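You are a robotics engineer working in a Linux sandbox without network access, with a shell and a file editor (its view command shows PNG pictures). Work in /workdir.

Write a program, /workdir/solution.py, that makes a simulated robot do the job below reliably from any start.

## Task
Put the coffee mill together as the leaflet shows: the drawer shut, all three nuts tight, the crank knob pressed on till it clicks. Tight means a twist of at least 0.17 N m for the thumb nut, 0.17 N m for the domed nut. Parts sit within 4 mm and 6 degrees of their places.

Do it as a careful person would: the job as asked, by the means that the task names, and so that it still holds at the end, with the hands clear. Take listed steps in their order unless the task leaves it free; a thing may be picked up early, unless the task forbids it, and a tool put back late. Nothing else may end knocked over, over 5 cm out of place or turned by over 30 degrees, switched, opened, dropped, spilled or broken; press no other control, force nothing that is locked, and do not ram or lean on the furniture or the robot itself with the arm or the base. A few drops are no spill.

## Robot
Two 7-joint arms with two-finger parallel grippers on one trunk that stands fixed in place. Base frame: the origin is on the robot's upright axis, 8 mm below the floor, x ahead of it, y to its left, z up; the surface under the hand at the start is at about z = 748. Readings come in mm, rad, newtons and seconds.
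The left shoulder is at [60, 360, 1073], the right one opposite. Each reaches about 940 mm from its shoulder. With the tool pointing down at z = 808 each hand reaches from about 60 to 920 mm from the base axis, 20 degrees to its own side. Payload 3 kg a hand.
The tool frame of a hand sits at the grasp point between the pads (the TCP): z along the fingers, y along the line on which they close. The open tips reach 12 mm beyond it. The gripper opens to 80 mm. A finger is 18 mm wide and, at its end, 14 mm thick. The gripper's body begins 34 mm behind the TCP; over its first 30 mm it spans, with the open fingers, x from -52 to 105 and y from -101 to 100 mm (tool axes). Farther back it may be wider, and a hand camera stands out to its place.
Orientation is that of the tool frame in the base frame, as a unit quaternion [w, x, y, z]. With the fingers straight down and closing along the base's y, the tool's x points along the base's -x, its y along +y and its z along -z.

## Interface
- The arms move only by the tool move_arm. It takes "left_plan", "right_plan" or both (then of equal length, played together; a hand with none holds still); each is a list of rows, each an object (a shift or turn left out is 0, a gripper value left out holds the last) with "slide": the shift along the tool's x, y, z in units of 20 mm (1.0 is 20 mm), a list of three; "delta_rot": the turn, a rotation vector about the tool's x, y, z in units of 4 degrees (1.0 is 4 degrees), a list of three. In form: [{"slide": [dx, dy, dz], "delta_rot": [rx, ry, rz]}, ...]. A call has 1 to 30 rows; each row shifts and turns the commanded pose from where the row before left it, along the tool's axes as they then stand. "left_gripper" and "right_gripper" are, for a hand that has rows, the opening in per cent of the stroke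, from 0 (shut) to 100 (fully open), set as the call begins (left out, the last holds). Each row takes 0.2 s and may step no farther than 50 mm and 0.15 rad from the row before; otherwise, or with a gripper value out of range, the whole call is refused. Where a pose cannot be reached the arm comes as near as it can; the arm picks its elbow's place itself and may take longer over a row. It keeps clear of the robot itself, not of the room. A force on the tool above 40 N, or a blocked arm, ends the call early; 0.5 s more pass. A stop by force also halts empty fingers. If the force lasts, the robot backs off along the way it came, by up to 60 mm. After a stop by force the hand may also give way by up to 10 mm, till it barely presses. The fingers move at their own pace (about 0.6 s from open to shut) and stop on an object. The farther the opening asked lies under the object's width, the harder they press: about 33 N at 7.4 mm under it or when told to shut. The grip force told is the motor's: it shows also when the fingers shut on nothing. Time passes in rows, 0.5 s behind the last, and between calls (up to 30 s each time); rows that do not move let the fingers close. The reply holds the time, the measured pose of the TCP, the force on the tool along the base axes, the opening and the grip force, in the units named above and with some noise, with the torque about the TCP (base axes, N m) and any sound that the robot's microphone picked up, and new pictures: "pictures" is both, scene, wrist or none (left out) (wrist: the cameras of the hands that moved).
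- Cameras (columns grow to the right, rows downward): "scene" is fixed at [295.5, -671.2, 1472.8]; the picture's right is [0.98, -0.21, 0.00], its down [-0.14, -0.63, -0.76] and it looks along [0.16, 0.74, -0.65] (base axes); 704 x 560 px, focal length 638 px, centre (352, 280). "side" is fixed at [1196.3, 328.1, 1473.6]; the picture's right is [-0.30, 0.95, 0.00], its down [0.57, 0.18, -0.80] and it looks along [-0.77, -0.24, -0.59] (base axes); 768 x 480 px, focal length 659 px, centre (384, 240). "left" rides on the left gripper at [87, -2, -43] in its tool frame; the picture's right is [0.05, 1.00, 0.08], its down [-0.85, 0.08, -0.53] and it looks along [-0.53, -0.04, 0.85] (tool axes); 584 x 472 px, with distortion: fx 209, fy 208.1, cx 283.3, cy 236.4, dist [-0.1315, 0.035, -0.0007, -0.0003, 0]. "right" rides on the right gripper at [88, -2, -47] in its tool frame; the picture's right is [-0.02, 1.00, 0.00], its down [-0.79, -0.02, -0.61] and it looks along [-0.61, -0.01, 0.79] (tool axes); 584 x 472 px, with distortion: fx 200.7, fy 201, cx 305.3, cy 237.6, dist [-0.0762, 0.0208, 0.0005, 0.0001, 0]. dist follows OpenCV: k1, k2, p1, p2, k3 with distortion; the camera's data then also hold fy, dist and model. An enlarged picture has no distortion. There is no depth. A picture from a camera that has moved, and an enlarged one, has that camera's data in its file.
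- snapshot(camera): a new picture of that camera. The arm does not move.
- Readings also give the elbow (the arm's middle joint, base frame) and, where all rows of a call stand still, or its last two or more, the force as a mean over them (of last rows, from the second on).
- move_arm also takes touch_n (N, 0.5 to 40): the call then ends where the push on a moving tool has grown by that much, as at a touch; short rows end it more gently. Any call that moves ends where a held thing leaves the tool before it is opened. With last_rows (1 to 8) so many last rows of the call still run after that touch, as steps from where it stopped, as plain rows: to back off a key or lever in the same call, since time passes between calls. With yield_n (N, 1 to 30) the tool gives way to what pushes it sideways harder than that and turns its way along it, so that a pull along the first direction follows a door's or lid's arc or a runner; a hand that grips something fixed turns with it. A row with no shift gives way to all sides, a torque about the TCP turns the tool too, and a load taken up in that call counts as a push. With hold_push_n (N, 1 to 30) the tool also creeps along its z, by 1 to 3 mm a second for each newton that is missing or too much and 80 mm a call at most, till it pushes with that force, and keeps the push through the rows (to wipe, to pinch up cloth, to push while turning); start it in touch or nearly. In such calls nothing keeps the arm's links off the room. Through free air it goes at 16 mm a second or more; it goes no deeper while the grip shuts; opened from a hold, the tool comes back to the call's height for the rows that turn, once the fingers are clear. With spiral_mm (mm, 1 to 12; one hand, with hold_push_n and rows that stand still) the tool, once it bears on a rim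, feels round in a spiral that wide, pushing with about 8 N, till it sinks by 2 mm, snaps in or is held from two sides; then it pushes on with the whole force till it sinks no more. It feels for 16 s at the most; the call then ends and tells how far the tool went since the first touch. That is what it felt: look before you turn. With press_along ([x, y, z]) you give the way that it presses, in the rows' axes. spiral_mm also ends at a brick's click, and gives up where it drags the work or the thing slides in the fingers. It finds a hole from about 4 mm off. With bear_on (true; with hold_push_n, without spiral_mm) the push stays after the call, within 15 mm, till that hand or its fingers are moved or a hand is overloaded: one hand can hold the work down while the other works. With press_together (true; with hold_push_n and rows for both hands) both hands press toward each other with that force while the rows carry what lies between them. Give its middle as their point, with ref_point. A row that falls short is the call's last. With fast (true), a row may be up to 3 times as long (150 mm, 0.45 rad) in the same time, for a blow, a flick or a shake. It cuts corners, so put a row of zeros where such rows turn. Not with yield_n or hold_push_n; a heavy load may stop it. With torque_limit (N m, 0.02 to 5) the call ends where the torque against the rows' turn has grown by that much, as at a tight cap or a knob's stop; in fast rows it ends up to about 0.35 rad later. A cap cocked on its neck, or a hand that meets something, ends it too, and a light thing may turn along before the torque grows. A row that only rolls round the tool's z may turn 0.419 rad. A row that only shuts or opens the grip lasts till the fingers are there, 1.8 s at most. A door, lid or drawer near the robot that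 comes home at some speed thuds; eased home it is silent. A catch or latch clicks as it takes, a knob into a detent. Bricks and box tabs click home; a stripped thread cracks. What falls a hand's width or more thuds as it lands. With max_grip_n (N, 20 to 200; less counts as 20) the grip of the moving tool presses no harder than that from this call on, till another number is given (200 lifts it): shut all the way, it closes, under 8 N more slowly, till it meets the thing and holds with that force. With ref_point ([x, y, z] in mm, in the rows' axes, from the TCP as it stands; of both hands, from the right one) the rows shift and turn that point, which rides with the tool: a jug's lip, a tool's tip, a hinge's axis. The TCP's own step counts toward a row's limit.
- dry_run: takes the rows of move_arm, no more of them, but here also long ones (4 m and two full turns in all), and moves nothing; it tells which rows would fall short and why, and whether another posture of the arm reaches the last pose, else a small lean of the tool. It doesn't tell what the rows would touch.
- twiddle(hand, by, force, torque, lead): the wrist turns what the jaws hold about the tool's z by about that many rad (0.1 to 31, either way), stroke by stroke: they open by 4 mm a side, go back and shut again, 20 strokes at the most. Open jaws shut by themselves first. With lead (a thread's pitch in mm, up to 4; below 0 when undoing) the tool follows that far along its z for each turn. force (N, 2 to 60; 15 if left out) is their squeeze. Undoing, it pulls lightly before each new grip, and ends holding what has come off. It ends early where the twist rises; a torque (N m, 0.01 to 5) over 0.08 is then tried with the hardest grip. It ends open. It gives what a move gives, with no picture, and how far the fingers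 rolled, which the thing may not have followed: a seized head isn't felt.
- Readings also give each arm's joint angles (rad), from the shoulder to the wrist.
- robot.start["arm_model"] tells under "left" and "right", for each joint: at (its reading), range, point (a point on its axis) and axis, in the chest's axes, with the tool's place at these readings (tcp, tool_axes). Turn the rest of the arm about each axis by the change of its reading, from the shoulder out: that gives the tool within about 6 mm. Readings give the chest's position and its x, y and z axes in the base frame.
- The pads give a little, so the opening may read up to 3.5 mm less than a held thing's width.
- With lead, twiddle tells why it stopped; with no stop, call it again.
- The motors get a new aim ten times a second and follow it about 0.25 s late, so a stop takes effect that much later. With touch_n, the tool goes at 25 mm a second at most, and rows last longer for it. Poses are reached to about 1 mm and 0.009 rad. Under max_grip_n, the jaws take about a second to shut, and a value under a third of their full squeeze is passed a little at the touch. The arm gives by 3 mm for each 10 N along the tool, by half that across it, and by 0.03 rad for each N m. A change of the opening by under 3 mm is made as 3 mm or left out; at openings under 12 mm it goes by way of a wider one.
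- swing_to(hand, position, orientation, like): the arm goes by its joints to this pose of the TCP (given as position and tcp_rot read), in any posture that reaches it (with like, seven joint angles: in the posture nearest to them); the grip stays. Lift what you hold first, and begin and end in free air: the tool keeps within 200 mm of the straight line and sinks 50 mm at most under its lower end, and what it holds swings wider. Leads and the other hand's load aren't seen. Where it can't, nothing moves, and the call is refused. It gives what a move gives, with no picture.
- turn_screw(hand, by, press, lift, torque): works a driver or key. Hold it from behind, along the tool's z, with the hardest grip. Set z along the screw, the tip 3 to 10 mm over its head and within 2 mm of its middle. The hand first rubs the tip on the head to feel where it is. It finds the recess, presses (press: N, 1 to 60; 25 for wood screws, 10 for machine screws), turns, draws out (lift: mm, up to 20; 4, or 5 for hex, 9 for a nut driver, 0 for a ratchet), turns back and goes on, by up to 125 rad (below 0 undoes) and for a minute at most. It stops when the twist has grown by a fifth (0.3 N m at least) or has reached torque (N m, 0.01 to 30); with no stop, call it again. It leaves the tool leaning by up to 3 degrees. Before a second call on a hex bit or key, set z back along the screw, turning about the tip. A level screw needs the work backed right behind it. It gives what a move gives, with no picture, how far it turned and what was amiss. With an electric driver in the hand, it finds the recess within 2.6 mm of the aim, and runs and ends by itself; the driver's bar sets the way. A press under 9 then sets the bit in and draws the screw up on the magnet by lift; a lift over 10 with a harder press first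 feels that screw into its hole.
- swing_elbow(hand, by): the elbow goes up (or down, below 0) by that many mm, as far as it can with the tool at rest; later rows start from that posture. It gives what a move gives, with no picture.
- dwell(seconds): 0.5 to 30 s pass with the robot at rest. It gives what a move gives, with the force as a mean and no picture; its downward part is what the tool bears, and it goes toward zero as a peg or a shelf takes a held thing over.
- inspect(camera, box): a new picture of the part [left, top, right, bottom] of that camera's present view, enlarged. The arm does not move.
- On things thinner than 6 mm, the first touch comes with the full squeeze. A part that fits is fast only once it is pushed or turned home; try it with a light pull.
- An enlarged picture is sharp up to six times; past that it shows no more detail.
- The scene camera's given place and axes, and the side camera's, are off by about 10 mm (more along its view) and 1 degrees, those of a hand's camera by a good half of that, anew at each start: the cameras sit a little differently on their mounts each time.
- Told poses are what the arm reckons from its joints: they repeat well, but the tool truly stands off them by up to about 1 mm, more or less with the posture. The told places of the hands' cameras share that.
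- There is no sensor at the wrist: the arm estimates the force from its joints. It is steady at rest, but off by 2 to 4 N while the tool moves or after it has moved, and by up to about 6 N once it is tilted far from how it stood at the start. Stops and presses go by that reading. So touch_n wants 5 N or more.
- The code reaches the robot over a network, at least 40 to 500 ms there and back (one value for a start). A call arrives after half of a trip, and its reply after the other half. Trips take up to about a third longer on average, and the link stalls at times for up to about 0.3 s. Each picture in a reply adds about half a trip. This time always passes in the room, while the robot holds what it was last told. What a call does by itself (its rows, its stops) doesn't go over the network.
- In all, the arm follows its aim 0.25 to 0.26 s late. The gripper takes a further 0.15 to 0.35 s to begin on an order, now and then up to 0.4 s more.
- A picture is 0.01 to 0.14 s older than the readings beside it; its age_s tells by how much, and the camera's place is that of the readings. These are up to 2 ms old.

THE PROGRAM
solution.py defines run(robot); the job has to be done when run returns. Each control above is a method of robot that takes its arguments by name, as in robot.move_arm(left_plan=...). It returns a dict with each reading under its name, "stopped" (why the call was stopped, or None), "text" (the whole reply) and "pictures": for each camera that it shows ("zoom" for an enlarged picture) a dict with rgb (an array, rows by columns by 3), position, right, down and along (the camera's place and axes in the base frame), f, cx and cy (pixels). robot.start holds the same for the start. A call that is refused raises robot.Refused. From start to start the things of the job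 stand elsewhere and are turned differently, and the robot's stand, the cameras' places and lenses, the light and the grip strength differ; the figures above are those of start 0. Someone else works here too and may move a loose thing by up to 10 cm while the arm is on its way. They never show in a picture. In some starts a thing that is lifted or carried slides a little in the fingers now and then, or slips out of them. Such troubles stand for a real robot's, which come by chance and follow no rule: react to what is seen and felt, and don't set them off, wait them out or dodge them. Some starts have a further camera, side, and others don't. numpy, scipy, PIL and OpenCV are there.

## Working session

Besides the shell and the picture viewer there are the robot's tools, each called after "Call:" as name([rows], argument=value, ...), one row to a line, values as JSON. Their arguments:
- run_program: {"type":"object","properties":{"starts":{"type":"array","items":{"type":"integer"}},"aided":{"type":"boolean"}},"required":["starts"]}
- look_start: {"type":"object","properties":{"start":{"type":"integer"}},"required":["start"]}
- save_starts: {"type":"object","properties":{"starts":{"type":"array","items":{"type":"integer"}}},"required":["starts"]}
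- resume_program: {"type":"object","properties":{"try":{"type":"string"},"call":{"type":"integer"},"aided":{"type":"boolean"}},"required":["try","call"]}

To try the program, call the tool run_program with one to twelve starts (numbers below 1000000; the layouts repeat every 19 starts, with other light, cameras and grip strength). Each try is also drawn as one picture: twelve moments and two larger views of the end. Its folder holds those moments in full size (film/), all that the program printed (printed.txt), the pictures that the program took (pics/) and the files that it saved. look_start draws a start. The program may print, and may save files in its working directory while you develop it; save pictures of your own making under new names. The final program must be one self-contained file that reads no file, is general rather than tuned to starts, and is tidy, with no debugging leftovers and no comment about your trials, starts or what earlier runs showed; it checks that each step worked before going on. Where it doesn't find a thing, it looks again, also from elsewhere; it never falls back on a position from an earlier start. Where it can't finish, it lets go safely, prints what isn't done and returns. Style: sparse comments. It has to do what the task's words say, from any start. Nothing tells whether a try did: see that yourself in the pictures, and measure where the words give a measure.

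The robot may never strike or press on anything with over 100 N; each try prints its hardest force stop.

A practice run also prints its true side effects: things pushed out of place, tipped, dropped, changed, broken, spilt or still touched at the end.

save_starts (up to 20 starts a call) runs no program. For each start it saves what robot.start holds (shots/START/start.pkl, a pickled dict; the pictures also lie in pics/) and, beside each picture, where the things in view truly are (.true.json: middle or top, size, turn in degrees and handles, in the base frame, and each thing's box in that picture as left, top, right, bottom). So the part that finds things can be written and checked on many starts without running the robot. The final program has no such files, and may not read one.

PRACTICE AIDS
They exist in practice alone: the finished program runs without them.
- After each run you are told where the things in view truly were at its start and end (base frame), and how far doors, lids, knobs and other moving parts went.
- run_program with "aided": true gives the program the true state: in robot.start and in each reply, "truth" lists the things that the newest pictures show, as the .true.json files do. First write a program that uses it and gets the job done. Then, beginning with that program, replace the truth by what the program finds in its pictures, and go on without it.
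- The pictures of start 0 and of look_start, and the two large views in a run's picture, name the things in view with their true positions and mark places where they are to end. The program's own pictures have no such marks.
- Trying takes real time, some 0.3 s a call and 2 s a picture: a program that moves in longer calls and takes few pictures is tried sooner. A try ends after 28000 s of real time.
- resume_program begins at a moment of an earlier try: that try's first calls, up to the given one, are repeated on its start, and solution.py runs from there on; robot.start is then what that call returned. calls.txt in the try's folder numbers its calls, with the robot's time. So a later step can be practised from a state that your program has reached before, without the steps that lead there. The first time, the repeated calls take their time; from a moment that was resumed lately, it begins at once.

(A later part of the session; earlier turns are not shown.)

```bash
cd /workdir && cat src/c_parts.py src/d_arm.py
```

```text
# ---------------------------------------------------------------- the mill (nominal mm; each start has its own scale)

CASE_TOP, CASE_FRONT, CASE_FLOOR, CASE_LEDGE = 95.0, 56.9, 11.6, 66.3
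STUD_X, STUD_SHOULDER, STUD_TOP = 59.1, 143.4, 162.0
SPINDLE_SHOULDER = 110.6
DRAWER_HALF, DRAWER_KNOB = 39.55, (0, -23.0, 23.8)
LID_KNOB_Y, CRANK_PIN_X, REST_TOP = 30.45, 85.9, 13.3


def segment(r, y, z, n=25):
    a = np.linspace(np.arcsin(y / r), np.pi - np.arcsin(y / r), n)
    return np.c_[r * np.cos(a), r * np.sin(a), np.full(n, z)]


def cog(z):
    a = np.radians(np.arange(4)[:, None] * 90 + 3.75 * np.array([2, 3, 6, 7, 9, 10, 14, 15, 17, 18, 21, 22])).ravel()
    r = np.tile([17.5, 19.0, 19.0, 17.5], 12)
    return np.c_[r * np.cos(a), r * np.sin(a), np.full(48, z)]


def square_hole():
    return block(-3.55, 3.55, -3.55, 3.55, 7.4, 7.52)


def case_mesh():
    def face(a, z0, z1, y):
        return np.array([[a, y, z1], [a, y, z0], [-a, y, z0], [-a, y, z1]])

    stud = lathe((5.24, CASE_TOP), (5.24, STUD_SHOULDER), (2.85, STUD_SHOULDER), (2.85, 160.5), (1.9, STUD_TOP), n=20)
    walls = loft([face(40.66, 11.42, 53.46, 48), face(40.66, 11.42, 53.46, -CASE_FRONT),
                  face(64.5, 11.41, 84.25, -CASE_FRONT), face(64.5, 11.41, 84.25, CASE_FRONT)])
    return (block(-73.8, 73.8, -CASE_LEDGE, CASE_LEDGE, 0.9, 11.4) + walls + holed_plate(72.2, 62.65, 23.4, 84.25, CASE_TOP)
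            + block(-23.85, 23.85, -CASE_FRONT - 0.1, -CASE_FRONT, 63.6, 76.6)
            + stud.moved(shift(STUD_X)) + stud.moved(shift(-STUD_X)))


def part_meshes():
    hole, rail = lathe((3.43, -0.02), (3.43, 7.27), n=24), block(-3.7, 3.7, -46, 46, 4, REST_TOP)
    return {
        'case': case_mesh(),
        'drawer': loft([oblong(-39.55, 39.55, 0, 101.1, 0), oblong(-39.55, 39.55, 0, 101.1, 40.1),
                        oblong(-35.58, 35.58, 0.1, 97.1, 40.1), oblong(-35.58, 35.58, 0.1, 97.1, 3.5)])
        + block(-45.17, 45.17, -7.8, 0.2, 0.7, 45.8)
        + lathe((4.1, 7.8), (4.1, 19.5), (9.55, 19.5), (9.55, 27.6), n=24).moved(shift(z=23.8) @ turn(EX, 90)),
        'ring': lathe((22.88, 0.2), (22.88, 21.4), (26.7, 21.4), (26.7, 31.8), (17.9, 31.8), (17.9, 0.2), closed=True),
        'spindle': lathe((2.4, 0), (2.4, 7.3), (15.3, 7.3), (15.3, 13.5), (6.5, 41.3), (4.73, 41.3), (4.73, SPINDLE_SHOULDER), n=24)
        + block(-3.15, 3.15, -3.15, 3.15, SPINDLE_SHOULDER, 128.6) + lathe((2.83, 128.6), (2.83, 138.5), (1.85, 140), n=20),
        'hopper': lathe((30.47, 0.5), (30.47, 13.5), (49.5, 38.45), (49.5, 47.5), (46.6, 47.5), (46.6, 39.5),
                        (25.86, 11.2), (27.2, 10.6), (27.2, 0.5), closed=True, n=60),
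        'bridge': block(-70.45, 70.45, -10.4, 10.4, 0, 7.25) + lathe((5.2, -0.02), (5.2, 7.27), n=24)
        + hole.moved(shift(STUD_X)) + hole.moved(shift(-STUD_X)),
        'thumb nut': lathe((7.5, 0), (7.5, 2.9), (11.8, 2.9), (11.8, 12), (9.5, 12.65), (4, 12.65), (3.2, 11.88))
        + lathe((3.2, 11), (3.2, 11.9)),
        'lid': loft([segment(45.55, 12.35, 0), segment(45.55, 12.35, 6.05)])
        + loft([segment(50.8, 11.6, 6.05), segment(50.8, 11.6, 8.45)])
        + lathe((4.66, 8.45), (4.66, 11.3), (6.65, 13.3), (6.65, 22.3), (5.15, 23.8), n=24).moved(shift(y=LID_KNOB_Y)),
        'sleeve': lathe((8.6, 0), (8.6, 12.65), (5.5, 12.65), (5.2, 0), closed=True),
        'setting ring': loft([cog(0), cog(7.5)]) + square_hole(),
        'crank': block(-10.32, 10.32, -10.32, 10.32, 0, 10.6) + block(-3.62, 3.62, -3.62, 3.62, -0.02, 10.62)
        + block(10.32, 93.3, -6.55, 6.55, 0.9, 6.4)
        + lathe((3.8, 6.4), (3.8, 23.7), (2.8, 24.7), n=20).moved(shift(CRANK_PIN_X)),
        'domed nut': lathe((7.47, 0), (7.47, 3.15), (10.9, 3.15), (10.9, 12.25), (7.5, 12.65), (7.5, 15.15),
                           (3.65, 18.55)),
        'knob': lathe((4.6, 12), (4.6, 0), (10.43, 0), (10.43, 17.73))
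        + lathe((10.5, 17.73), (15.07, 23.7), (15.07, 34.2), (12.7, 37.55), (6.2, 39.9)),
        'rest': block(-66.5, 66.5, -47, 47, 0, 4) + rail.moved(shift(40.5)) + rail.moved(shift(-40.5)),
        'holder': block(-28.6, 28.6, -28.6, 28.6, 0, 5) + lathe((22.9, 5), (22.9, 22.7), (16.5, 22.7), (16.5, 10.5)),
    }


def leaflet_meshes(width):
    """The lower rim of the leaning leaflet, by which it is found, and the room that it takes up."""
    a = width / 2
    bars = block(-a, a, 0, 2, 0, 1), block(-a, 2 - a, 2, 130, 0, 1), block(a - 2, a, 2, 130, 0, 1)
    solid = loft([oblong(-a - 10, a + 10, 0, 0.95 * a, 0), oblong(-a - 10, a + 10, 0.93 * a, 0.95 * a, 1.29 * a)])
    return [bar.moved(turn(EX, 54)) for bar in bars], solid


ROUND = 24
TURNS = {'case': 1, 'drawer': 1, 'spindle': 4, 'bridge': 2, 'lid': 1, 'setting ring': 4, 'crank': 1,
         'rest': 2, 'holder': 4}
# the ways in which a part can lie, other than upright
TIPPED = {
    'drawer': [turn(EY, 90), turn(EY, -90), turn(EX, 183.2), turn(EX, -90)],
    'ring': [turn(EY, 79.8), turn(EY, 180)],
    'spindle': [turn(EY, 95.7)],
    'hopper': [turn(EY, 63.4), turn(EY, 180)],
    'bridge': [turn(EX, 90)],
    'thumb nut': [turn(EY, 90), turn(EY, 180)],
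    'lid': [*(turn(EX, tilt) for tilt in (132, -134.5, 180, 83)), *(turn(unit([-0.3, y, 0]), 150.5) for y in (-0.39, 0.39))],
    'sleeve': [turn(EY, 90)],
    'setting ring': [turn(EY, 90)],
    'crank': [turn(EX, 90), turn(EX, -90), turn(EY, 190.2)],
    'domed nut': [turn(EY, 90), turn(EY, 139)],
    'knob': [turn(EY, 78.9), turn(EY, 180)],
    'holder': [turn(EY, 180)],
}
# the ranges of log(red / green), log(green / blue) and log(brightness)
BRASS, STEEL = ((-0.1, 0.7, 3.3), (0.55, 3.0, 5.1)), ((-0.2, -0.15, 4.0), (0.3, 0.42, 5.5))
IRON, WOOD = ((-0.5, -0.25, 2.0), (0.35, 0.45, 3.8)), ((0.05, 0.15, 3.5), (0.55, 1.2, 5.3))
STUFF = {'ring': STEEL, 'spindle': STEEL, 'sleeve': STEEL, 'bridge': IRON, 'crank': IRON, 'lid': BRASS, 'thumb nut': BRASS,
         'setting ring': BRASS, 'domed nut': BRASS, 'hopper': ((0.6, -0.3, 2.8), (2.2, 1.6, 4.5))}
# where a part that lies on a wrong side can be pinched: x, y, z, its width there and the yaw of the pads
WAISTS = {'drawer': [(*DRAWER_KNOB, 18.6, -90)], 'ring': [(0, 0, 25.0, 53.0, 0)], 'hopper': [(0, 0, 7.0, 60.6, 0)],
          'thumb nut': [(0, 0, 6.0, 23.0, 0)], 'sleeve': [(0, 0, 6.3, 16.6, 0)], 'setting ring': [(0, 0, 3.7, 37.3, 0)],
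          'domed nut': [(0, 0, 7.7, 21.4, 0)], 'knob': [(0, 0, 9.0, 20.5, 0)],
          'crank': [(70, 0, 3.6, 13.1, 0), (CRANK_PIN_X, 0, 20.0, 7.2, 90), (CRANK_PIN_X, 0, 20.0, 7.2, -90)]}
# the heights at which a fallen part may come to lie in or on another thing
PERCHES = {'case': CASE_TOP, 'drawer': 3.5, 'lid': 8.45, 'rest': 4.0}
LOOK_ALIKE = {'thumb nut': 'domed nut', 'domed nut': 'thumb nut'}

# seat: the part's pose on the case; depth: its way in from the first contact; release: how far short of the seat the
# hand lets it go; slack: how far short it may come to rest; play: how far it may be turned while feeling for its way in
Fitting = namedtuple('Fitting', 'kind seat depth release slack play host', defaults=(0.0, 2.2, 0.0, None))
LEAFLET = [
    Fitting('drawer', shift(0, -CASE_FRONT, CASE_FLOOR), 101.0, release=59.0, slack=82.0),
    Fitting('ring', shift(z=74.5), 20.5),
    Fitting('spindle', shift(z=54.2), 52.0),
    Fitting('hopper', shift(z=CASE_TOP), 10.4),
    Fitting('bridge', shift(z=STUD_SHOULDER), 50.5, release=8.0, play=1.0, host='spindle'),
    Fitting('thumb nut', shift(STUD_X, 0, 150.8), 11.7, slack=8.8),
    Fitting('thumb nut', shift(-STUD_X, 0, 150.8), 11.7, slack=8.8),
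    Fitting('lid', shift(z=136.4), 14.0),
    Fitting('lid', shift(z=136.4) @ turn(EZ, 180), 14.0),
    Fitting('sleeve', shift(z=150.8), 43.2, host='spindle'),
    Fitting('setting ring', shift(z=164.8), 29.2, play=7.0, host='spindle'),
    Fitting('crank', shift(z=172.2), 21.8, play=7.0, host='spindle'),
    Fitting('domed nut', shift(z=182.8), 11.2, slack=8.8, host='spindle'),
    Fitting('knob', shift(CRANK_PIN_X, 0, 180.1), 16.8, slack=10.0, host='crank'),
]

# G: the tool's pose in the part's frame; exact: whether the part can be fitted from this grip
Grip = namedtuple('Grip', 'G width cost exact')
DOWN = pose(R=np.diag([-1.0, 1.0, -1.0]))
AT_DRAWER_KNOB = pose(DRAWER_KNOB) @ turn(EZ, -90) @ turn(EY, 41) @ DOWN @ shift(-3, 0, -6.5)


def slant(grip):
    return angle(-grip.G[:3, 2], EZ)


def pinches(kind, scale):
    return [Grip(pose(np.array(point) * scale) @ turn(EZ, side) @ turn(EY, pitch) @ turn(EZ, yaw) @ DOWN @ shift(aside, 0, -7.5),
                 width * scale, 0.0, False) for *point, width, side in WAISTS.get(kind, [])
            for pitch in range(20, 91 if point[0] == CRANK_PIN_X else 166, 5) for yaw in (0, 180) for aside in (-3.5, 3.5)]


def part_grips(scale):
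    def grips(point, width, yaws=(0,), exact=15, roll=0, cost=0.0, pitches=(0, -15, 15, -26, 26, -36, 36, -45, 45)):
        return [Grip(pose(np.array(point) * scale) @ turn(EX, roll) @ turn(EZ, yaw) @ turn(EY, pitch) @ DOWN,
                     width * scale, cost, abs(pitch) <= exact) for pitch in pitches for yaw in yaws]

    both, round_about, never = (0, 180), range(0, 360, 30), -1
    return {
        'case': [g for y in (-42.5, 42.5) for g in grips((0, y, 88), 41.3, both, pitches=(0,))],
        'drawer': [g for x in (-37.57, 37.57) for g in grips((x, 18, 40), 3.5, (90,), 20, pitches=(-20,))
                   + grips((x, 40, 38), 3.5, (90, -90), never)] + grips((0, 99.1, 38), 3.5, both, never, cost=2.0),
        'ring': grips((0, 0, 35.5), 52.6),
        'spindle': grips((0, 0, 123), 6.4, exact=26) + grips((-7.6, 0, 96), 9.2, exact=51, pitches=(-51,))
        + [g for x in (-1, 1) for g in grips((4 * x, 0, 58), 9.0, exact=never, pitches=(96 * x, 76 * x))],
        'hopper': grips((0, 44.8, 35.5), 4.6, both, roll=-33),
        'bridge': grips((0, 0, 14.5), 20.7, exact=0),
        'thumb nut': grips((0, 0, 15), 22),
        'lid': grips((0, LID_KNOB_Y, 24.5), 12, round_about),
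        'sleeve': grips((0, 0, 14.2), 16),
        'setting ring': grips((0, 0, 13.6), 37.3, (0, 30, 60), 0),
        'crank': grips((0, 0, 14.5), 20.6, both, 0) + grips((35, 0, 14), 13.1, both, never, cost=1.0)
        + grips((CRANK_PIN_X, 0, 21), 6, round_about, never, cost=3.0),
        'domed nut': grips((0, 0, 15.5), 21),
        'knob': grips((0, 0, 31), 29.3, pitches=(0, -15, 15)) + grips((-2.5, 0, 31.5), 29.3, exact=42, pitches=(-42,))
        + [g for x in (-1, 1) for g in grips((3 * x, 0, 29.5), 29.3, exact=never, pitches=(79 * x, 59 * x, 99 * x))]
        + grips((0, 7, 20), 39.3, both, never, -90, 2.0, (0,)),
    }


# ---------------------------------------------------------------- arms

TIP, SPAN = 12.0, 712.0
STILL = {'slide': [0.0, 0.0, 0.0]}
WRIST_BOX = np.array([[-70, 88, -120, 120, -70, 62]])
FOREARM_BOX = np.array([[-300, 0, -120, 120, -58, 58]])


class Trouble(Exception):
    """A step did not work; the things named with it may no longer be where they were."""

    def __init__(self, message, *things):
        super().__init__(message)
        self.things = things


def hand_boxes(width):
    """The hand as boxes (x0, x1, y0, y1, z0, z1) in the tool frame."""
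    w = width / 2
    finger = np.array([[-5.5, 5.5, w, w + 13.8, 9, TIP], [-8.8, 8.8, w, w + 14.2, -5, 9.5],
                       [-9.5, 9.5, w + 7, w + 22, -12, -5], [-10, 10, w + 12, w + 29, -19, -12],
                       [-10.5, 10.5, w + 15, w + 36, -35, -19]])
    other = finger[:, [0, 1, 3, 2, 4, 5]] * [1, 1, -1, -1, 1, 1]
    body = [[-21, 21, -102, 102, -56, -34], [-27, 27, -103, 103, -76, -56], [-33, 33, -112, 112, -130, -76],
            [-53, -20, -19, 19, -90, -36], [70, 110, -20, 18, -82, -38], [30, 80, -9, 7, -104, -62],
            [-62, 62, -85, 85, -165, -110], [-55, 55, -55, 55, -260, -165]]
    return np.vstack([finger, other, body])


def pads_mesh(width):
    def face(y):
        half = np.array([[5.4, y, 12.25], [7.7, y, 10.9], [8.77, y, 8.5], [8.77, y, -5.2]])
        return np.vstack([half, half[::-1] * [-1, 1, 1]])

    pad = loft([face(width / 2), face(width / 2 + 9.45)])
    return pad + pad.moved(turn(EZ, 180))


def hand_mesh(width):
    """What the hand hides from its own camera, with a little to spare."""
    w = width / 2 - 0.25
    finger = (loft([oblong(-11, 11, w + 9, w + 42, -36), oblong(-11, 11, w + 10, w + 39, -24),
                    oblong(-9.5, 9.5, w + 7, w + 17, -5)]) + block(-9.2, 9.2, w, w + 15, -5.8, 11))
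    return finger + finger.moved(turn(EZ, 180)) + block(-19, 22, -104, 104, -100, -32.5)


def tool_pose(p, yaw, lean=(0.0, 0.0, 0.0)):
    return pose(p, rot(lean)) @ turn(EZ, yaw) @ DOWN


def lean_and_yaw(T):
    down = -T[:3, 2]
    lean = unit(np.cross(EZ, down)) * np.radians(angle(EZ, down))
    return lean, yaw_of(pose(R=rot(-lean)) @ T @ DOWN)


def drawn_back(T, way):
    """The tool's pose moved upward in the plane of the pads."""
    return pose(way * unit(EZ - T[2, 1] * T[:3, 1])) @ T


def between(A, B, step, step_turn=0.13):
    """Poses along the straight way from A (left out) to B."""
    d, r = B[:3, 3] - A[:3, 3], rotvec(B[:3, :3] @ A[:3, :3].T)
    n = int(max(1, np.ceil(norm(d) / step), np.ceil(norm(r) / step_turn)))
    return [pose(A[:3, 3] + d * t, rot(r * t) @ A[:3, :3]) for t in np.arange(1, n + 1) / n]


class Arm:
    def __init__(self, robot, side):
        self.robot, self.side = robot, side
        self.sign = 1 if side == 'left' else -1
        model = robot.start['arm_model'][side]
        self.chest = pose(robot.start['chest position'], np.array(robot.start['chest axes']).T)
        self.q_at, self.limits = np.array(model['at']), np.array(model['range'])
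        self.pivots, self.axes = np.array(model['point']), unit(np.array(model['axis']))
        self.tool_at = pose(model['tcp'], np.array(model['tool_axes']).T)
        self.shoulder = apply(self.chest, self.pivots[0])
        # what the told poses are off by: in base axes, in the tool's and in the camera's
        self.drift = self.offset = self.mount = np.eye(4)
        self.read(robot.start)
        self.aim = self.T
        self.lens = robot.start['pictures'].get(side) or robot.snapshot(camera=side)['pictures'][side]
        self.bracket = inv(self.T) @ camera_pose(self.lens)
        self.load = self.grip = self.hold = self.bias = None

    def read(self, reply):
        w, x, y, z = reply[self.side + '_tcp_rot']
        self.told = pose(reply[self.side + '_position'], Rotation.from_quat([x, y, z, w]).as_matrix())
        self.q = np.array(reply[self.side + '_joint angles'])
        self.elbow = np.array(reply[self.side + '_elbow'])
        self.force = np.array(reply[self.side + '_ft_force'])
        self.torque = np.array(reply[self.side + '_torque'])
        self.width = reply[self.side + '_grip_width']
        self.squeeze = reply[self.side + '_finger_force']
        self.stopped, self.text = reply['stopped'], reply['text']
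        trace_reply(self, reply)  #DEV

    @property
    def T(self):
        return self.drift @ self.told @ self.offset

    @property
    def camera(self):
        """The camera's pose in the tool frame."""
        return inv(self.offset) @ self.bracket @ self.mount

    def chain(self, q):
        T, pivots, axes = self.chest, [], []
        for pivot, axis, a in zip(self.pivots, self.axes, q - self.q_at):
            pivots.append(apply(T, pivot))
            axes.append(T[:3, :3] @ axis)
            R = rot(axis * a)
            T = T @ pose(pivot - R @ pivot, R)
        return T @ self.tool_at, np.array(pivots), np.array(axes)

    def bearing(self, p):
        return np.degrees(np.arctan2(p[1] - self.shoulder[1], p[0] - self.shoulder[0]))

    def easy_yaw(self, p):
        """The hand's yaw at p with the last joint in the middle of its range."""
        return self.bearing(p) + self.sign * np.degrees(self.limits[6].mean())

    def twist(self, T):
        return wrap(lean_and_yaw(T)[1] - self.easy_yaw(apply(T, [0, 0, -200])))

    def wrist(self, T):
        """The wrist's frame with the tool at T: x toward the hand, z as the tool's."""
        flange, z = apply(T, [0, 0, -207]), T[:3, 2]
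        y = unit(np.cross(z, (flange - self.shoulder) * [1, 1, 0]))
        return pose(flange, np.c_[np.cross(y, z), y, z]) @ shift(-88)

    def bulk(self, T, opening):
        """The hand, the wrist and the forearm, as (boxes, pose)."""
        wrist = self.wrist(T)
        back = self.shoulder - wrist[:3, 3]
        bend = np.arccos(np.clip((393 ** 2 + back @ back - 327 ** 2) / (2 * 393 * norm(back)), -1, 1))
        rise = 90 - angle(back, EZ) + np.degrees(bend)
        forearm = pose(wrist[:3, 3]) @ turn(EZ, self.bearing(wrist[:3, 3])) @ turn(EY, rise)
        return [(hand_boxes(opening), T), (WRIST_BOX, wrist), (FOREARM_BOX, forearm)]

    def strain(self, T):
        """How awkward it is to hold the tool at T; infinite where it is plainly out of reach."""
        flange = apply(T, [0, 0, -207]) - self.shoulder
        ahead = flange * [1, 1, 0]
        wrist = flange - 88 * unit(ahead - (ahead @ T[:3, 2]) * T[:3, 2])
        span, twist, lean = norm(wrist), abs(self.twist(T)), angle(-T[:3, 2], EZ)
        if not 235 < span < SPAN or norm(wrist[:2]) < 200 or twist > 140 or lean > 53:
            return np.inf
        return (twist / 100) ** 4 + ((span - 460) / 215) ** 8 + lean / 8

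    def drawn_in(self, T, spare=5.0):
        """T moved level toward the shoulder as far as the arm needs to reach it."""
        wrist = self.wrist(T)[:3, 3] - self.shoulder
        excess = norm(wrist[:2]) - np.sqrt(max((SPAN - spare) ** 2 - wrist[2] ** 2, 0))
        return pose(-max(excess, 0) * unit(wrist * [1, 1, 0])) @ T

    def posture(self, T):
        """Joint angles, elbow up and well inside their ranges, that reach T; None if there are none."""
        q = np.array([-self.sign * np.radians(self.bearing(T[:3, 3])), 0.4, 0, 1.9, 0, 0.85,
                      self.limits[6].mean() + self.sign * np.radians(self.twist(T))])
        ease = np.array([1, 1, 0.25, 1, 1, 1, 1])
        for _ in range(25):
            at, pivots, axes = self.chain(q)
            error = np.r_[(T[:3, 3] - at[:3, 3]) / 300, cv2.Rodrigues(T[:3, :3] @ at[:3, :3].T)[0].ravel()]
            if norm(error) < 3e-3:
                spare = np.minimum(q - self.limits[:, 0], self.limits[:, 1] - q)
                return q if (spare > [0.15, 0.1, 0.15, 0.12, 0.2, 0.2, 0.3]).all() and q[3] > 0.65 else None
            J = np.vstack([np.cross(axes, at[:3, 3] - pivots).T / 300, axes.T]) * ease
            step = ease * (J.T @ np.linalg.solve(J @ J.T + 2e-3 * np.eye(6), error))
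            q = q + step * min(1.0, 0.5 / np.abs(step).max())
        return None

    def arc(self, A, B, step):
        """Poses from A to B that go round the arm's column and keep the last joint inside its range."""
        def state(T):
            yaw = self.easy_yaw(apply(T, [0, 0, -200])) + self.twist(T)
            return np.r_[self.bearing(T[:3, 3]), norm((T[:3, 3] - self.shoulder)[:2]), T[2, 3], yaw, lean_and_yaw(T)[0]]

        a, b = state(A), state(B)
        way = np.hypot(norm((b - a)[1:3]), np.radians(b[0] - a[0]) * max(a[1], b[1]))
        n = int(max(way / step, (abs(b[3] - a[3]) + np.degrees(norm((b - a)[4:]))) / 7.5)) + 1
        column = shift(*self.shoulder[:2])
        return [tool_pose(apply(column @ turn(EZ, s[0]), [s[1], 0, s[2]]), s[3], s[4:])
                for s in np.linspace(a, b, n + 1)[1:]]

    def rows(self, rows, grip=None, **options):
        if grip is not None:
            options[self.side + '_gripper'] = float(np.clip(grip / 0.8, 0, 100))
        self.read(self.robot.move_arm(**{self.side + '_plan': rows}, **options))

    def follow(self, poses, rest=1, **options):
        """Moves through the poses; tells whether it got to the end without a stop."""
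        rows = []
        for T in poses:
            step = self.offset @ inv(self.aim) @ T @ inv(self.offset)
            step[:3, 3] = step[:3, 3].round(1)  # the robot takes shifts in tenths of a millimetre
            rows.append({'slide': (step[:3, 3] / 20).tolist(), 'delta_rot': (np.degrees(rotvec(step)) / 4).tolist()})
            self.aim = pose((self.aim @ inv(self.offset) @ step @ self.offset)[:3, 3], T)
        rows += [STILL] * rest
        for k in range(0, len(rows), 30):
            self.rows(rows[k:k + 30], **options)
            if self.stopped or 'out of reach' in self.text:
                self.aim = self.T
                return False
        return True

    def go(self, poses, **options):
        """Moves through free air."""
        if not self.follow(poses, **options) and (self.stopped or self.miss(poses[-1])[0] > 3):
            raise Trouble(f'the {self.side} arm stopped: {self.stopped or "out of reach"}')

    def move(self, T, step=30.0, **options):
        self.go(between(self.aim, T, step), **options)

    def miss(self, T):
        return norm(T[:3, 3] - self.T[:3, 3]), np.degrees(norm(rotvec(inv(T) @ self.T)))

    def home_in(self, T, within=0.35, point=(0, 0, 0), tries=4):
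        """Small corrections in free air, till a point that rides with the tool is where T puts it."""
        for k in range(tries):
            error = apply(T, point) - apply(self.T, point)
            if norm(error * [1, 1, 0.5]) < within and self.miss(T)[1] < 0.6:
                break
            self.aim = pose(error * (0.3 if k else 0.0)) @ self.T
            self.move(T)

    def touch(self, T, force=8.0, step=1.0):
        """Moves toward T; tells whether it met something on the way."""
        return not self.follow(between(self.aim, T, step), touch_n=force)

    def fingers(self, width):
        self.rows([STILL] * 2, grip=width, max_grip_n=200)

    def holds_load(self):
        return max(self.grip.width - 5, 0.4 * self.grip.width) < self.width < self.grip.width + 10

    def raise_elbow(self):
        aside = (self.elbow - self.shoulder) @ self.wrist(self.T)[:3, 1]
        if abs(aside) > 110:
            try:
                self.read(self.robot.swing_elbow(hand=self.side, by=250))
            except self.robot.Refused:
                return
            print('  elbow', self.side, round(aside), round((self.elbow - self.shoulder) @ self.wrist(self.T)[:3, 1]), self.q, self.miss(self.aim))  #DEV
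            self.aim = self.T

    def tangled(self):
        return np.abs(self.q[[2, 4]]).max() > 2.0 or np.minimum(self.q - self.limits[:, 0], self.limits[:, 1] - self.q).min() < 0.06

    def swing(self, T):
        """Goes by the joints to T, into the usual posture."""
        told = inv(self.drift) @ T @ inv(self.offset)
        orientation = np.roll(Rotation.from_matrix(told[:3, :3]).as_quat(), 1)
        self.read(self.robot.swing_to(hand=self.side, position=told[:3, 3].tolist(), orientation=orientation.tolist(),
                                      like=self.posture(T).tolist()))
        self.aim = self.T

    def look(self, points):
        """An enlarged picture from the hand's camera that takes in the points."""
        lens = self.lens
        size = np.array(lens['rgb'].shape[1::-1])
        X = apply(inv(self.T @ self.camera), points)
        X = np.c_[np.clip(X[:, :2] / np.maximum(X[:, 2:], 1.0), -1.6, 1.6), np.ones(len(X))]
        K = np.array([[lens['f'], 0, lens['cx']], [0, lens.get('fy', lens['f']), lens['cy']], [0, 0, 1]])
        pixels = cv2.projectPoints(X, np.zeros(3), np.zeros(3), K, np.array(lens.get('dist', [0.0] * 5), float))[0][:, 0]
        lo, hi = np.clip([pixels.min(0), pixels.max(0)], 0, size)
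        half = size / 2 * np.clip(((hi - lo) / size).max(), 1 / 6, 1)
        middle = np.clip((lo + hi) / 2, half, size - half)
        box = [int(round(v)) for v in (*(middle - half), *(middle + half))]
        reply = self.robot.inspect(camera=self.side, box=box)
        trace_picture(self, reply)  #DEV
        return self.view(reply['pictures']['zoom'], self.told, self.width)

    def view(self, picture, told, width):
        view = View(picture, [(hand_mesh(width), self.drift @ told @ self.offset)])
        view.T, view.source = self.drift @ view.T @ self.mount, (picture, told, width)
        return view
```

```bash
cd /workdir && cat src/e_bench.py
```

```text
# ---------------------------------------------------------------- what stands where

class Thing:
    def __init__(self, kind, mesh, T):
        self.kind, self.mesh, self.T = kind, mesh, T
        self.seated = False
        self.guesses = []  # where on the case it may have come to rest
        self.leeway = 0.0  # grows each time that it is missed and then found in the same place

    @property
    def solid(self):
        return self.mesh, self.T

    @property
    def middle(self):
        return self.corners().mean(0)

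    @property
    def size(self):
        return norm(np.ptp(self.mesh.V, axis=0))

    def corners(self, margin=0.0):
        return apply(self.T, self.mesh.corners(margin))

    def cloud(self):
        return apply(self.T, self.mesh.cloud())

    def encloses(self, points):
        p = apply(inv(self.T), points)
        return ((p > self.mesh.V.min(0) - 0.5) & (p < self.mesh.V.max(0) + 0.5)).all(1)

    def near(self, T, within=12.0):
        return norm(apply(self.T - T, self.mesh.corners()), axis=1).max() < within

    def tipped(self):
        return self.kind != 'spindle' and angle(self.T[:3, 2], EZ) > (130 if self.kind == 'knob' else 40)

    def turns(self):
        n = TURNS.get(self.kind, ROUND)
        return [turn(EZ, 360 * k / n) for k in range(n)]


def box_gap(boxes, T, points, most=30.0):
    """The least distance of the points from boxes that stand at T."""
    lo, hi = boxes[:, ::2], boxes[:, 1::2]
    p = (points - T[:3, 3]) @ T[:3, :3]
    p = p[((p > lo.min(0) - most) & (p < hi.max(0) + most)).all(1)]
    for a, b in zip(lo, hi):
        near = p[(p[:, 2] > a[2] - most) & (p[:, 2] < b[2] + most)]
        if len(near):
            most = min(most, norm(np.maximum(np.maximum(a - near, near - b), 0), axis=1).min())
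    return most


def box_floors(boxes, T):
    return T[2, 3] + np.minimum(boxes[:, ::2] * T[2, :3], boxes[:, 1::2] * T[2, :3]).sum(1)


# T: the part's pose, turned the way round that suits the grip; opening: of the fingers as they come or go
Hold = namedtuple('Hold', 'cost arm grip T opening')


class Bench:
    """The things on the table, and the ways for a hand to get at them."""

    def __init__(self, robot):
        self.robot = robot
        self.arms = [Arm(robot, 'left'), Arm(robot, 'right')]
        self.table, self.middle, self.things, self.lost = 742.0, 110.0, [], []
        self.case = self.goal = self.ground = None
        self.roomy = self.closed = False
        self.set_scale(1.0)

    @property
    def site(self):
        return self.case.T if self.goal is None else self.goal

    def set_scale(self, scale):
        self.scale, self.grips = scale, part_grips(scale)
        self.meshes = {kind: mesh.scaled(scale) for kind, mesh in part_meshes().items()}
        for thing in self.things:
            thing.mesh = self.meshes.get(thing.kind, thing.mesh)

    def sized(self, T):
        return pose(T[:3, 3] * self.scale, T)

    def on_case(self, T):
        return self.case.T @ self.sized(T)

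    def part(self, kind):
        return next(t for t in self.things if t.kind == kind)

    def loose(self):
        return [t for t in self.things if t.kind in self.grips and t not in self.mill()]

    def mill(self):
        return [self.case, *(t for t in self.things if t.seated)]

    def mill_mesh(self):
        return sum((t.mesh.moved(inv(self.case.T) @ t.T) for t in self.mill()[1:]), self.case.mesh)

    def shift_mill(self, T):
        move = T @ inv(self.case.T)
        for thing in self.mill():
            thing.T = move @ thing.T

    def cloud(self, *but):
        return np.vstack([np.zeros((0, 3))] + [t.cloud() for t in self.things if t not in but])

    def solids(self, near, *but):
        return [t.solid for t in self.things if t not in but and norm(t.middle - near) < 220]

    def room(self, arm, T, opening, cloud):
        """The gap between the arm, with its tool at T, and all else; the fingertips may come right down to the table."""
        gap = 30.0
        for boxes, at in arm.bulk(T, opening):
            floors = box_floors(boxes, at) - self.table
            tips = (boxes[:, 4] > -13) & (floors > 0.3)
            gap = box_gap(boxes, at, cloud, min(gap, floors[~tips].min()))
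        return gap

    def other(self, arm):
        return self.arms[arm is self.arms[0]]

    def berth(self, arm, p):
        """Where a hand waits while the other works at p; None if there is no such place near the table."""
        bearings = np.radians(np.arange(0, 61, 10)) * arm.sign
        places = arm.shoulder + np.c_[320 * np.cos(bearings), 320 * np.sin(bearings), 0 * bearings + 70]
        places = places[(np.abs(places[:, 1] - self.middle) < 660) | (bearings == 0)]
        gaps = np.minimum(norm((places - p)[:, :2], axis=1), 420)
        return tool_pose(places[gaps.argmax()], 0) if gaps.max() > 320 else None

    def reaches(self, arm, T):
        return self.berth(self.other(arm), T[:3, 3]) is not None and arm.posture(T) is not None

    def holds(self, thing, T, grips=None, arms=None, cloud=None):
        """For each arm and grip, the best way to have the hand on the thing when it stands at T."""
        cloud = self.cloud(thing) if cloud is None else cloud
        cloud = cloud[norm((cloud - T[:3, 3])[:, :2], axis=1) < 420]
        poses = [T @ S for S in thing.turns()]
        for grip in grips or (pinches(thing.kind, self.scale) if thing.tipped() else self.grips[thing.kind]):
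            tools = np.array(poses) @ grip.G
            downward = np.flatnonzero((tools[:, 2, 2] < -0.6) & (np.abs(tools[:, 2, 1]) < 0.7))
            for arm in arms or self.arms:
                best = None
                for strain, k in sorted((arm.strain(tools[k]) + 6 * abs(tools[k, 2, 1]), k) for k in downward):
                    if strain + grip.cost + 1 >= (best.cost if best else np.inf):
                        break
                    gap, spare = self.finger_room(arm, tools[k], grip.width, cloud)
                    cost = strain + grip.cost + 12 / np.clip(gap, 0.1, 12) + 14 / spare - 1
                    if gap > 2 and (not best or cost < best.cost) and all(self.reaches(arm, shift(z=h) @ tools[k])
                                                                          for h in (0, 110)):
                        best = Hold(cost, arm, grip, poses[k], grip.width + spare)
                if best:
                    yield best

    def finger_room(self, arm, tool, width, cloud):
        """The gap round the hand on its way to a grip, and how much wider than the grip the fingers may be."""
        for spare in (14.0, 7.0):
            low = self.room(arm, tool, width + spare, cloud)
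            gap = min(self.room(arm, drawn_back(tool, h), width + spare, cloud) for h in (4, 25)) if low > 0.8 else 0.0
            if gap > 4.5:
                break
        return gap, spare

    def travel(self, arm, T, opening=None):
        other = self.other(arm)
        berth = self.berth(other, T[:3, 3])
        if berth is None:
            raise Trouble('the hands would come too near each other')
        aside = other.sign * (other.T[1, 3] - berth[1, 3]) > -10 and norm((other.T[:3, 3] - other.shoulder)[:2]) < 345
        if not aside or other.T[2, 3] < berth[2, 3] - 10:
            self.fly(other, berth)
        self.fly(arm, T, opening)

    def fly(self, arm, T, opening=None):
        """Up, across above everything in the way, and down to T."""
        cloud = self.cloud(arm.load)
        width = max(arm.width, opening or 0)
        load, pace = (arm.load.mesh.box(), 0.55) if arm.load else (None, 1.0)

        def gap(P):
            hand = min(self.room(arm, P, width, cloud), box_gap(hand_boxes(0)[:10], P, cloud), P[2, 3] - TIP - self.table)
            if not arm.load:
                return hand
            return min(hand, box_gap(load, P @ arm.hold, cloud), box_floors(load, P @ arm.hold)[0] - self.table + 8)

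        start = arm.aim = arm.T
        for height in np.arange(min(start[2, 3], T[2, 3], self.table + 460), self.table + 480, 20):
            a, b = (arm.drawn_in(shift(z=height - P[2, 3]) @ P) if height > P[2, 3] else P for P in (start, T))
            across = arm.arc(a, b, 36 * pace)
            if all(gap(P) > 20 for P in [a, b, *across]):
                break
        rise = [*between(start, a, 25 * pace), a] if a is not start else []
        sink = [b, *between(b, T, 18)] if b is not T else []
        arm.go(rise + across + sink, grip=opening)
        if T[2, 3] > self.table + 200:
            arm.raise_elbow()
        if T[2, 3] > self.table + 350 and arm.tangled():
            arm.swing(T)

    def park(self):
        for arm in sorted(self.arms, key=lambda arm: arm.T[2, 3]):
            berth = self.berth(arm, self.other(arm).shoulder)
            if arm.miss(berth)[0] > 10:
                self.fly(arm, berth)

    def refit(self, thing, views, prior, reach, T=None, axes=None):
        T = thing.T if T is None else T
        return fit(thing.mesh, T, views, prior, reach, self.solids(apply(T, thing.mesh.corners().mean(0)), thing), axes)
```

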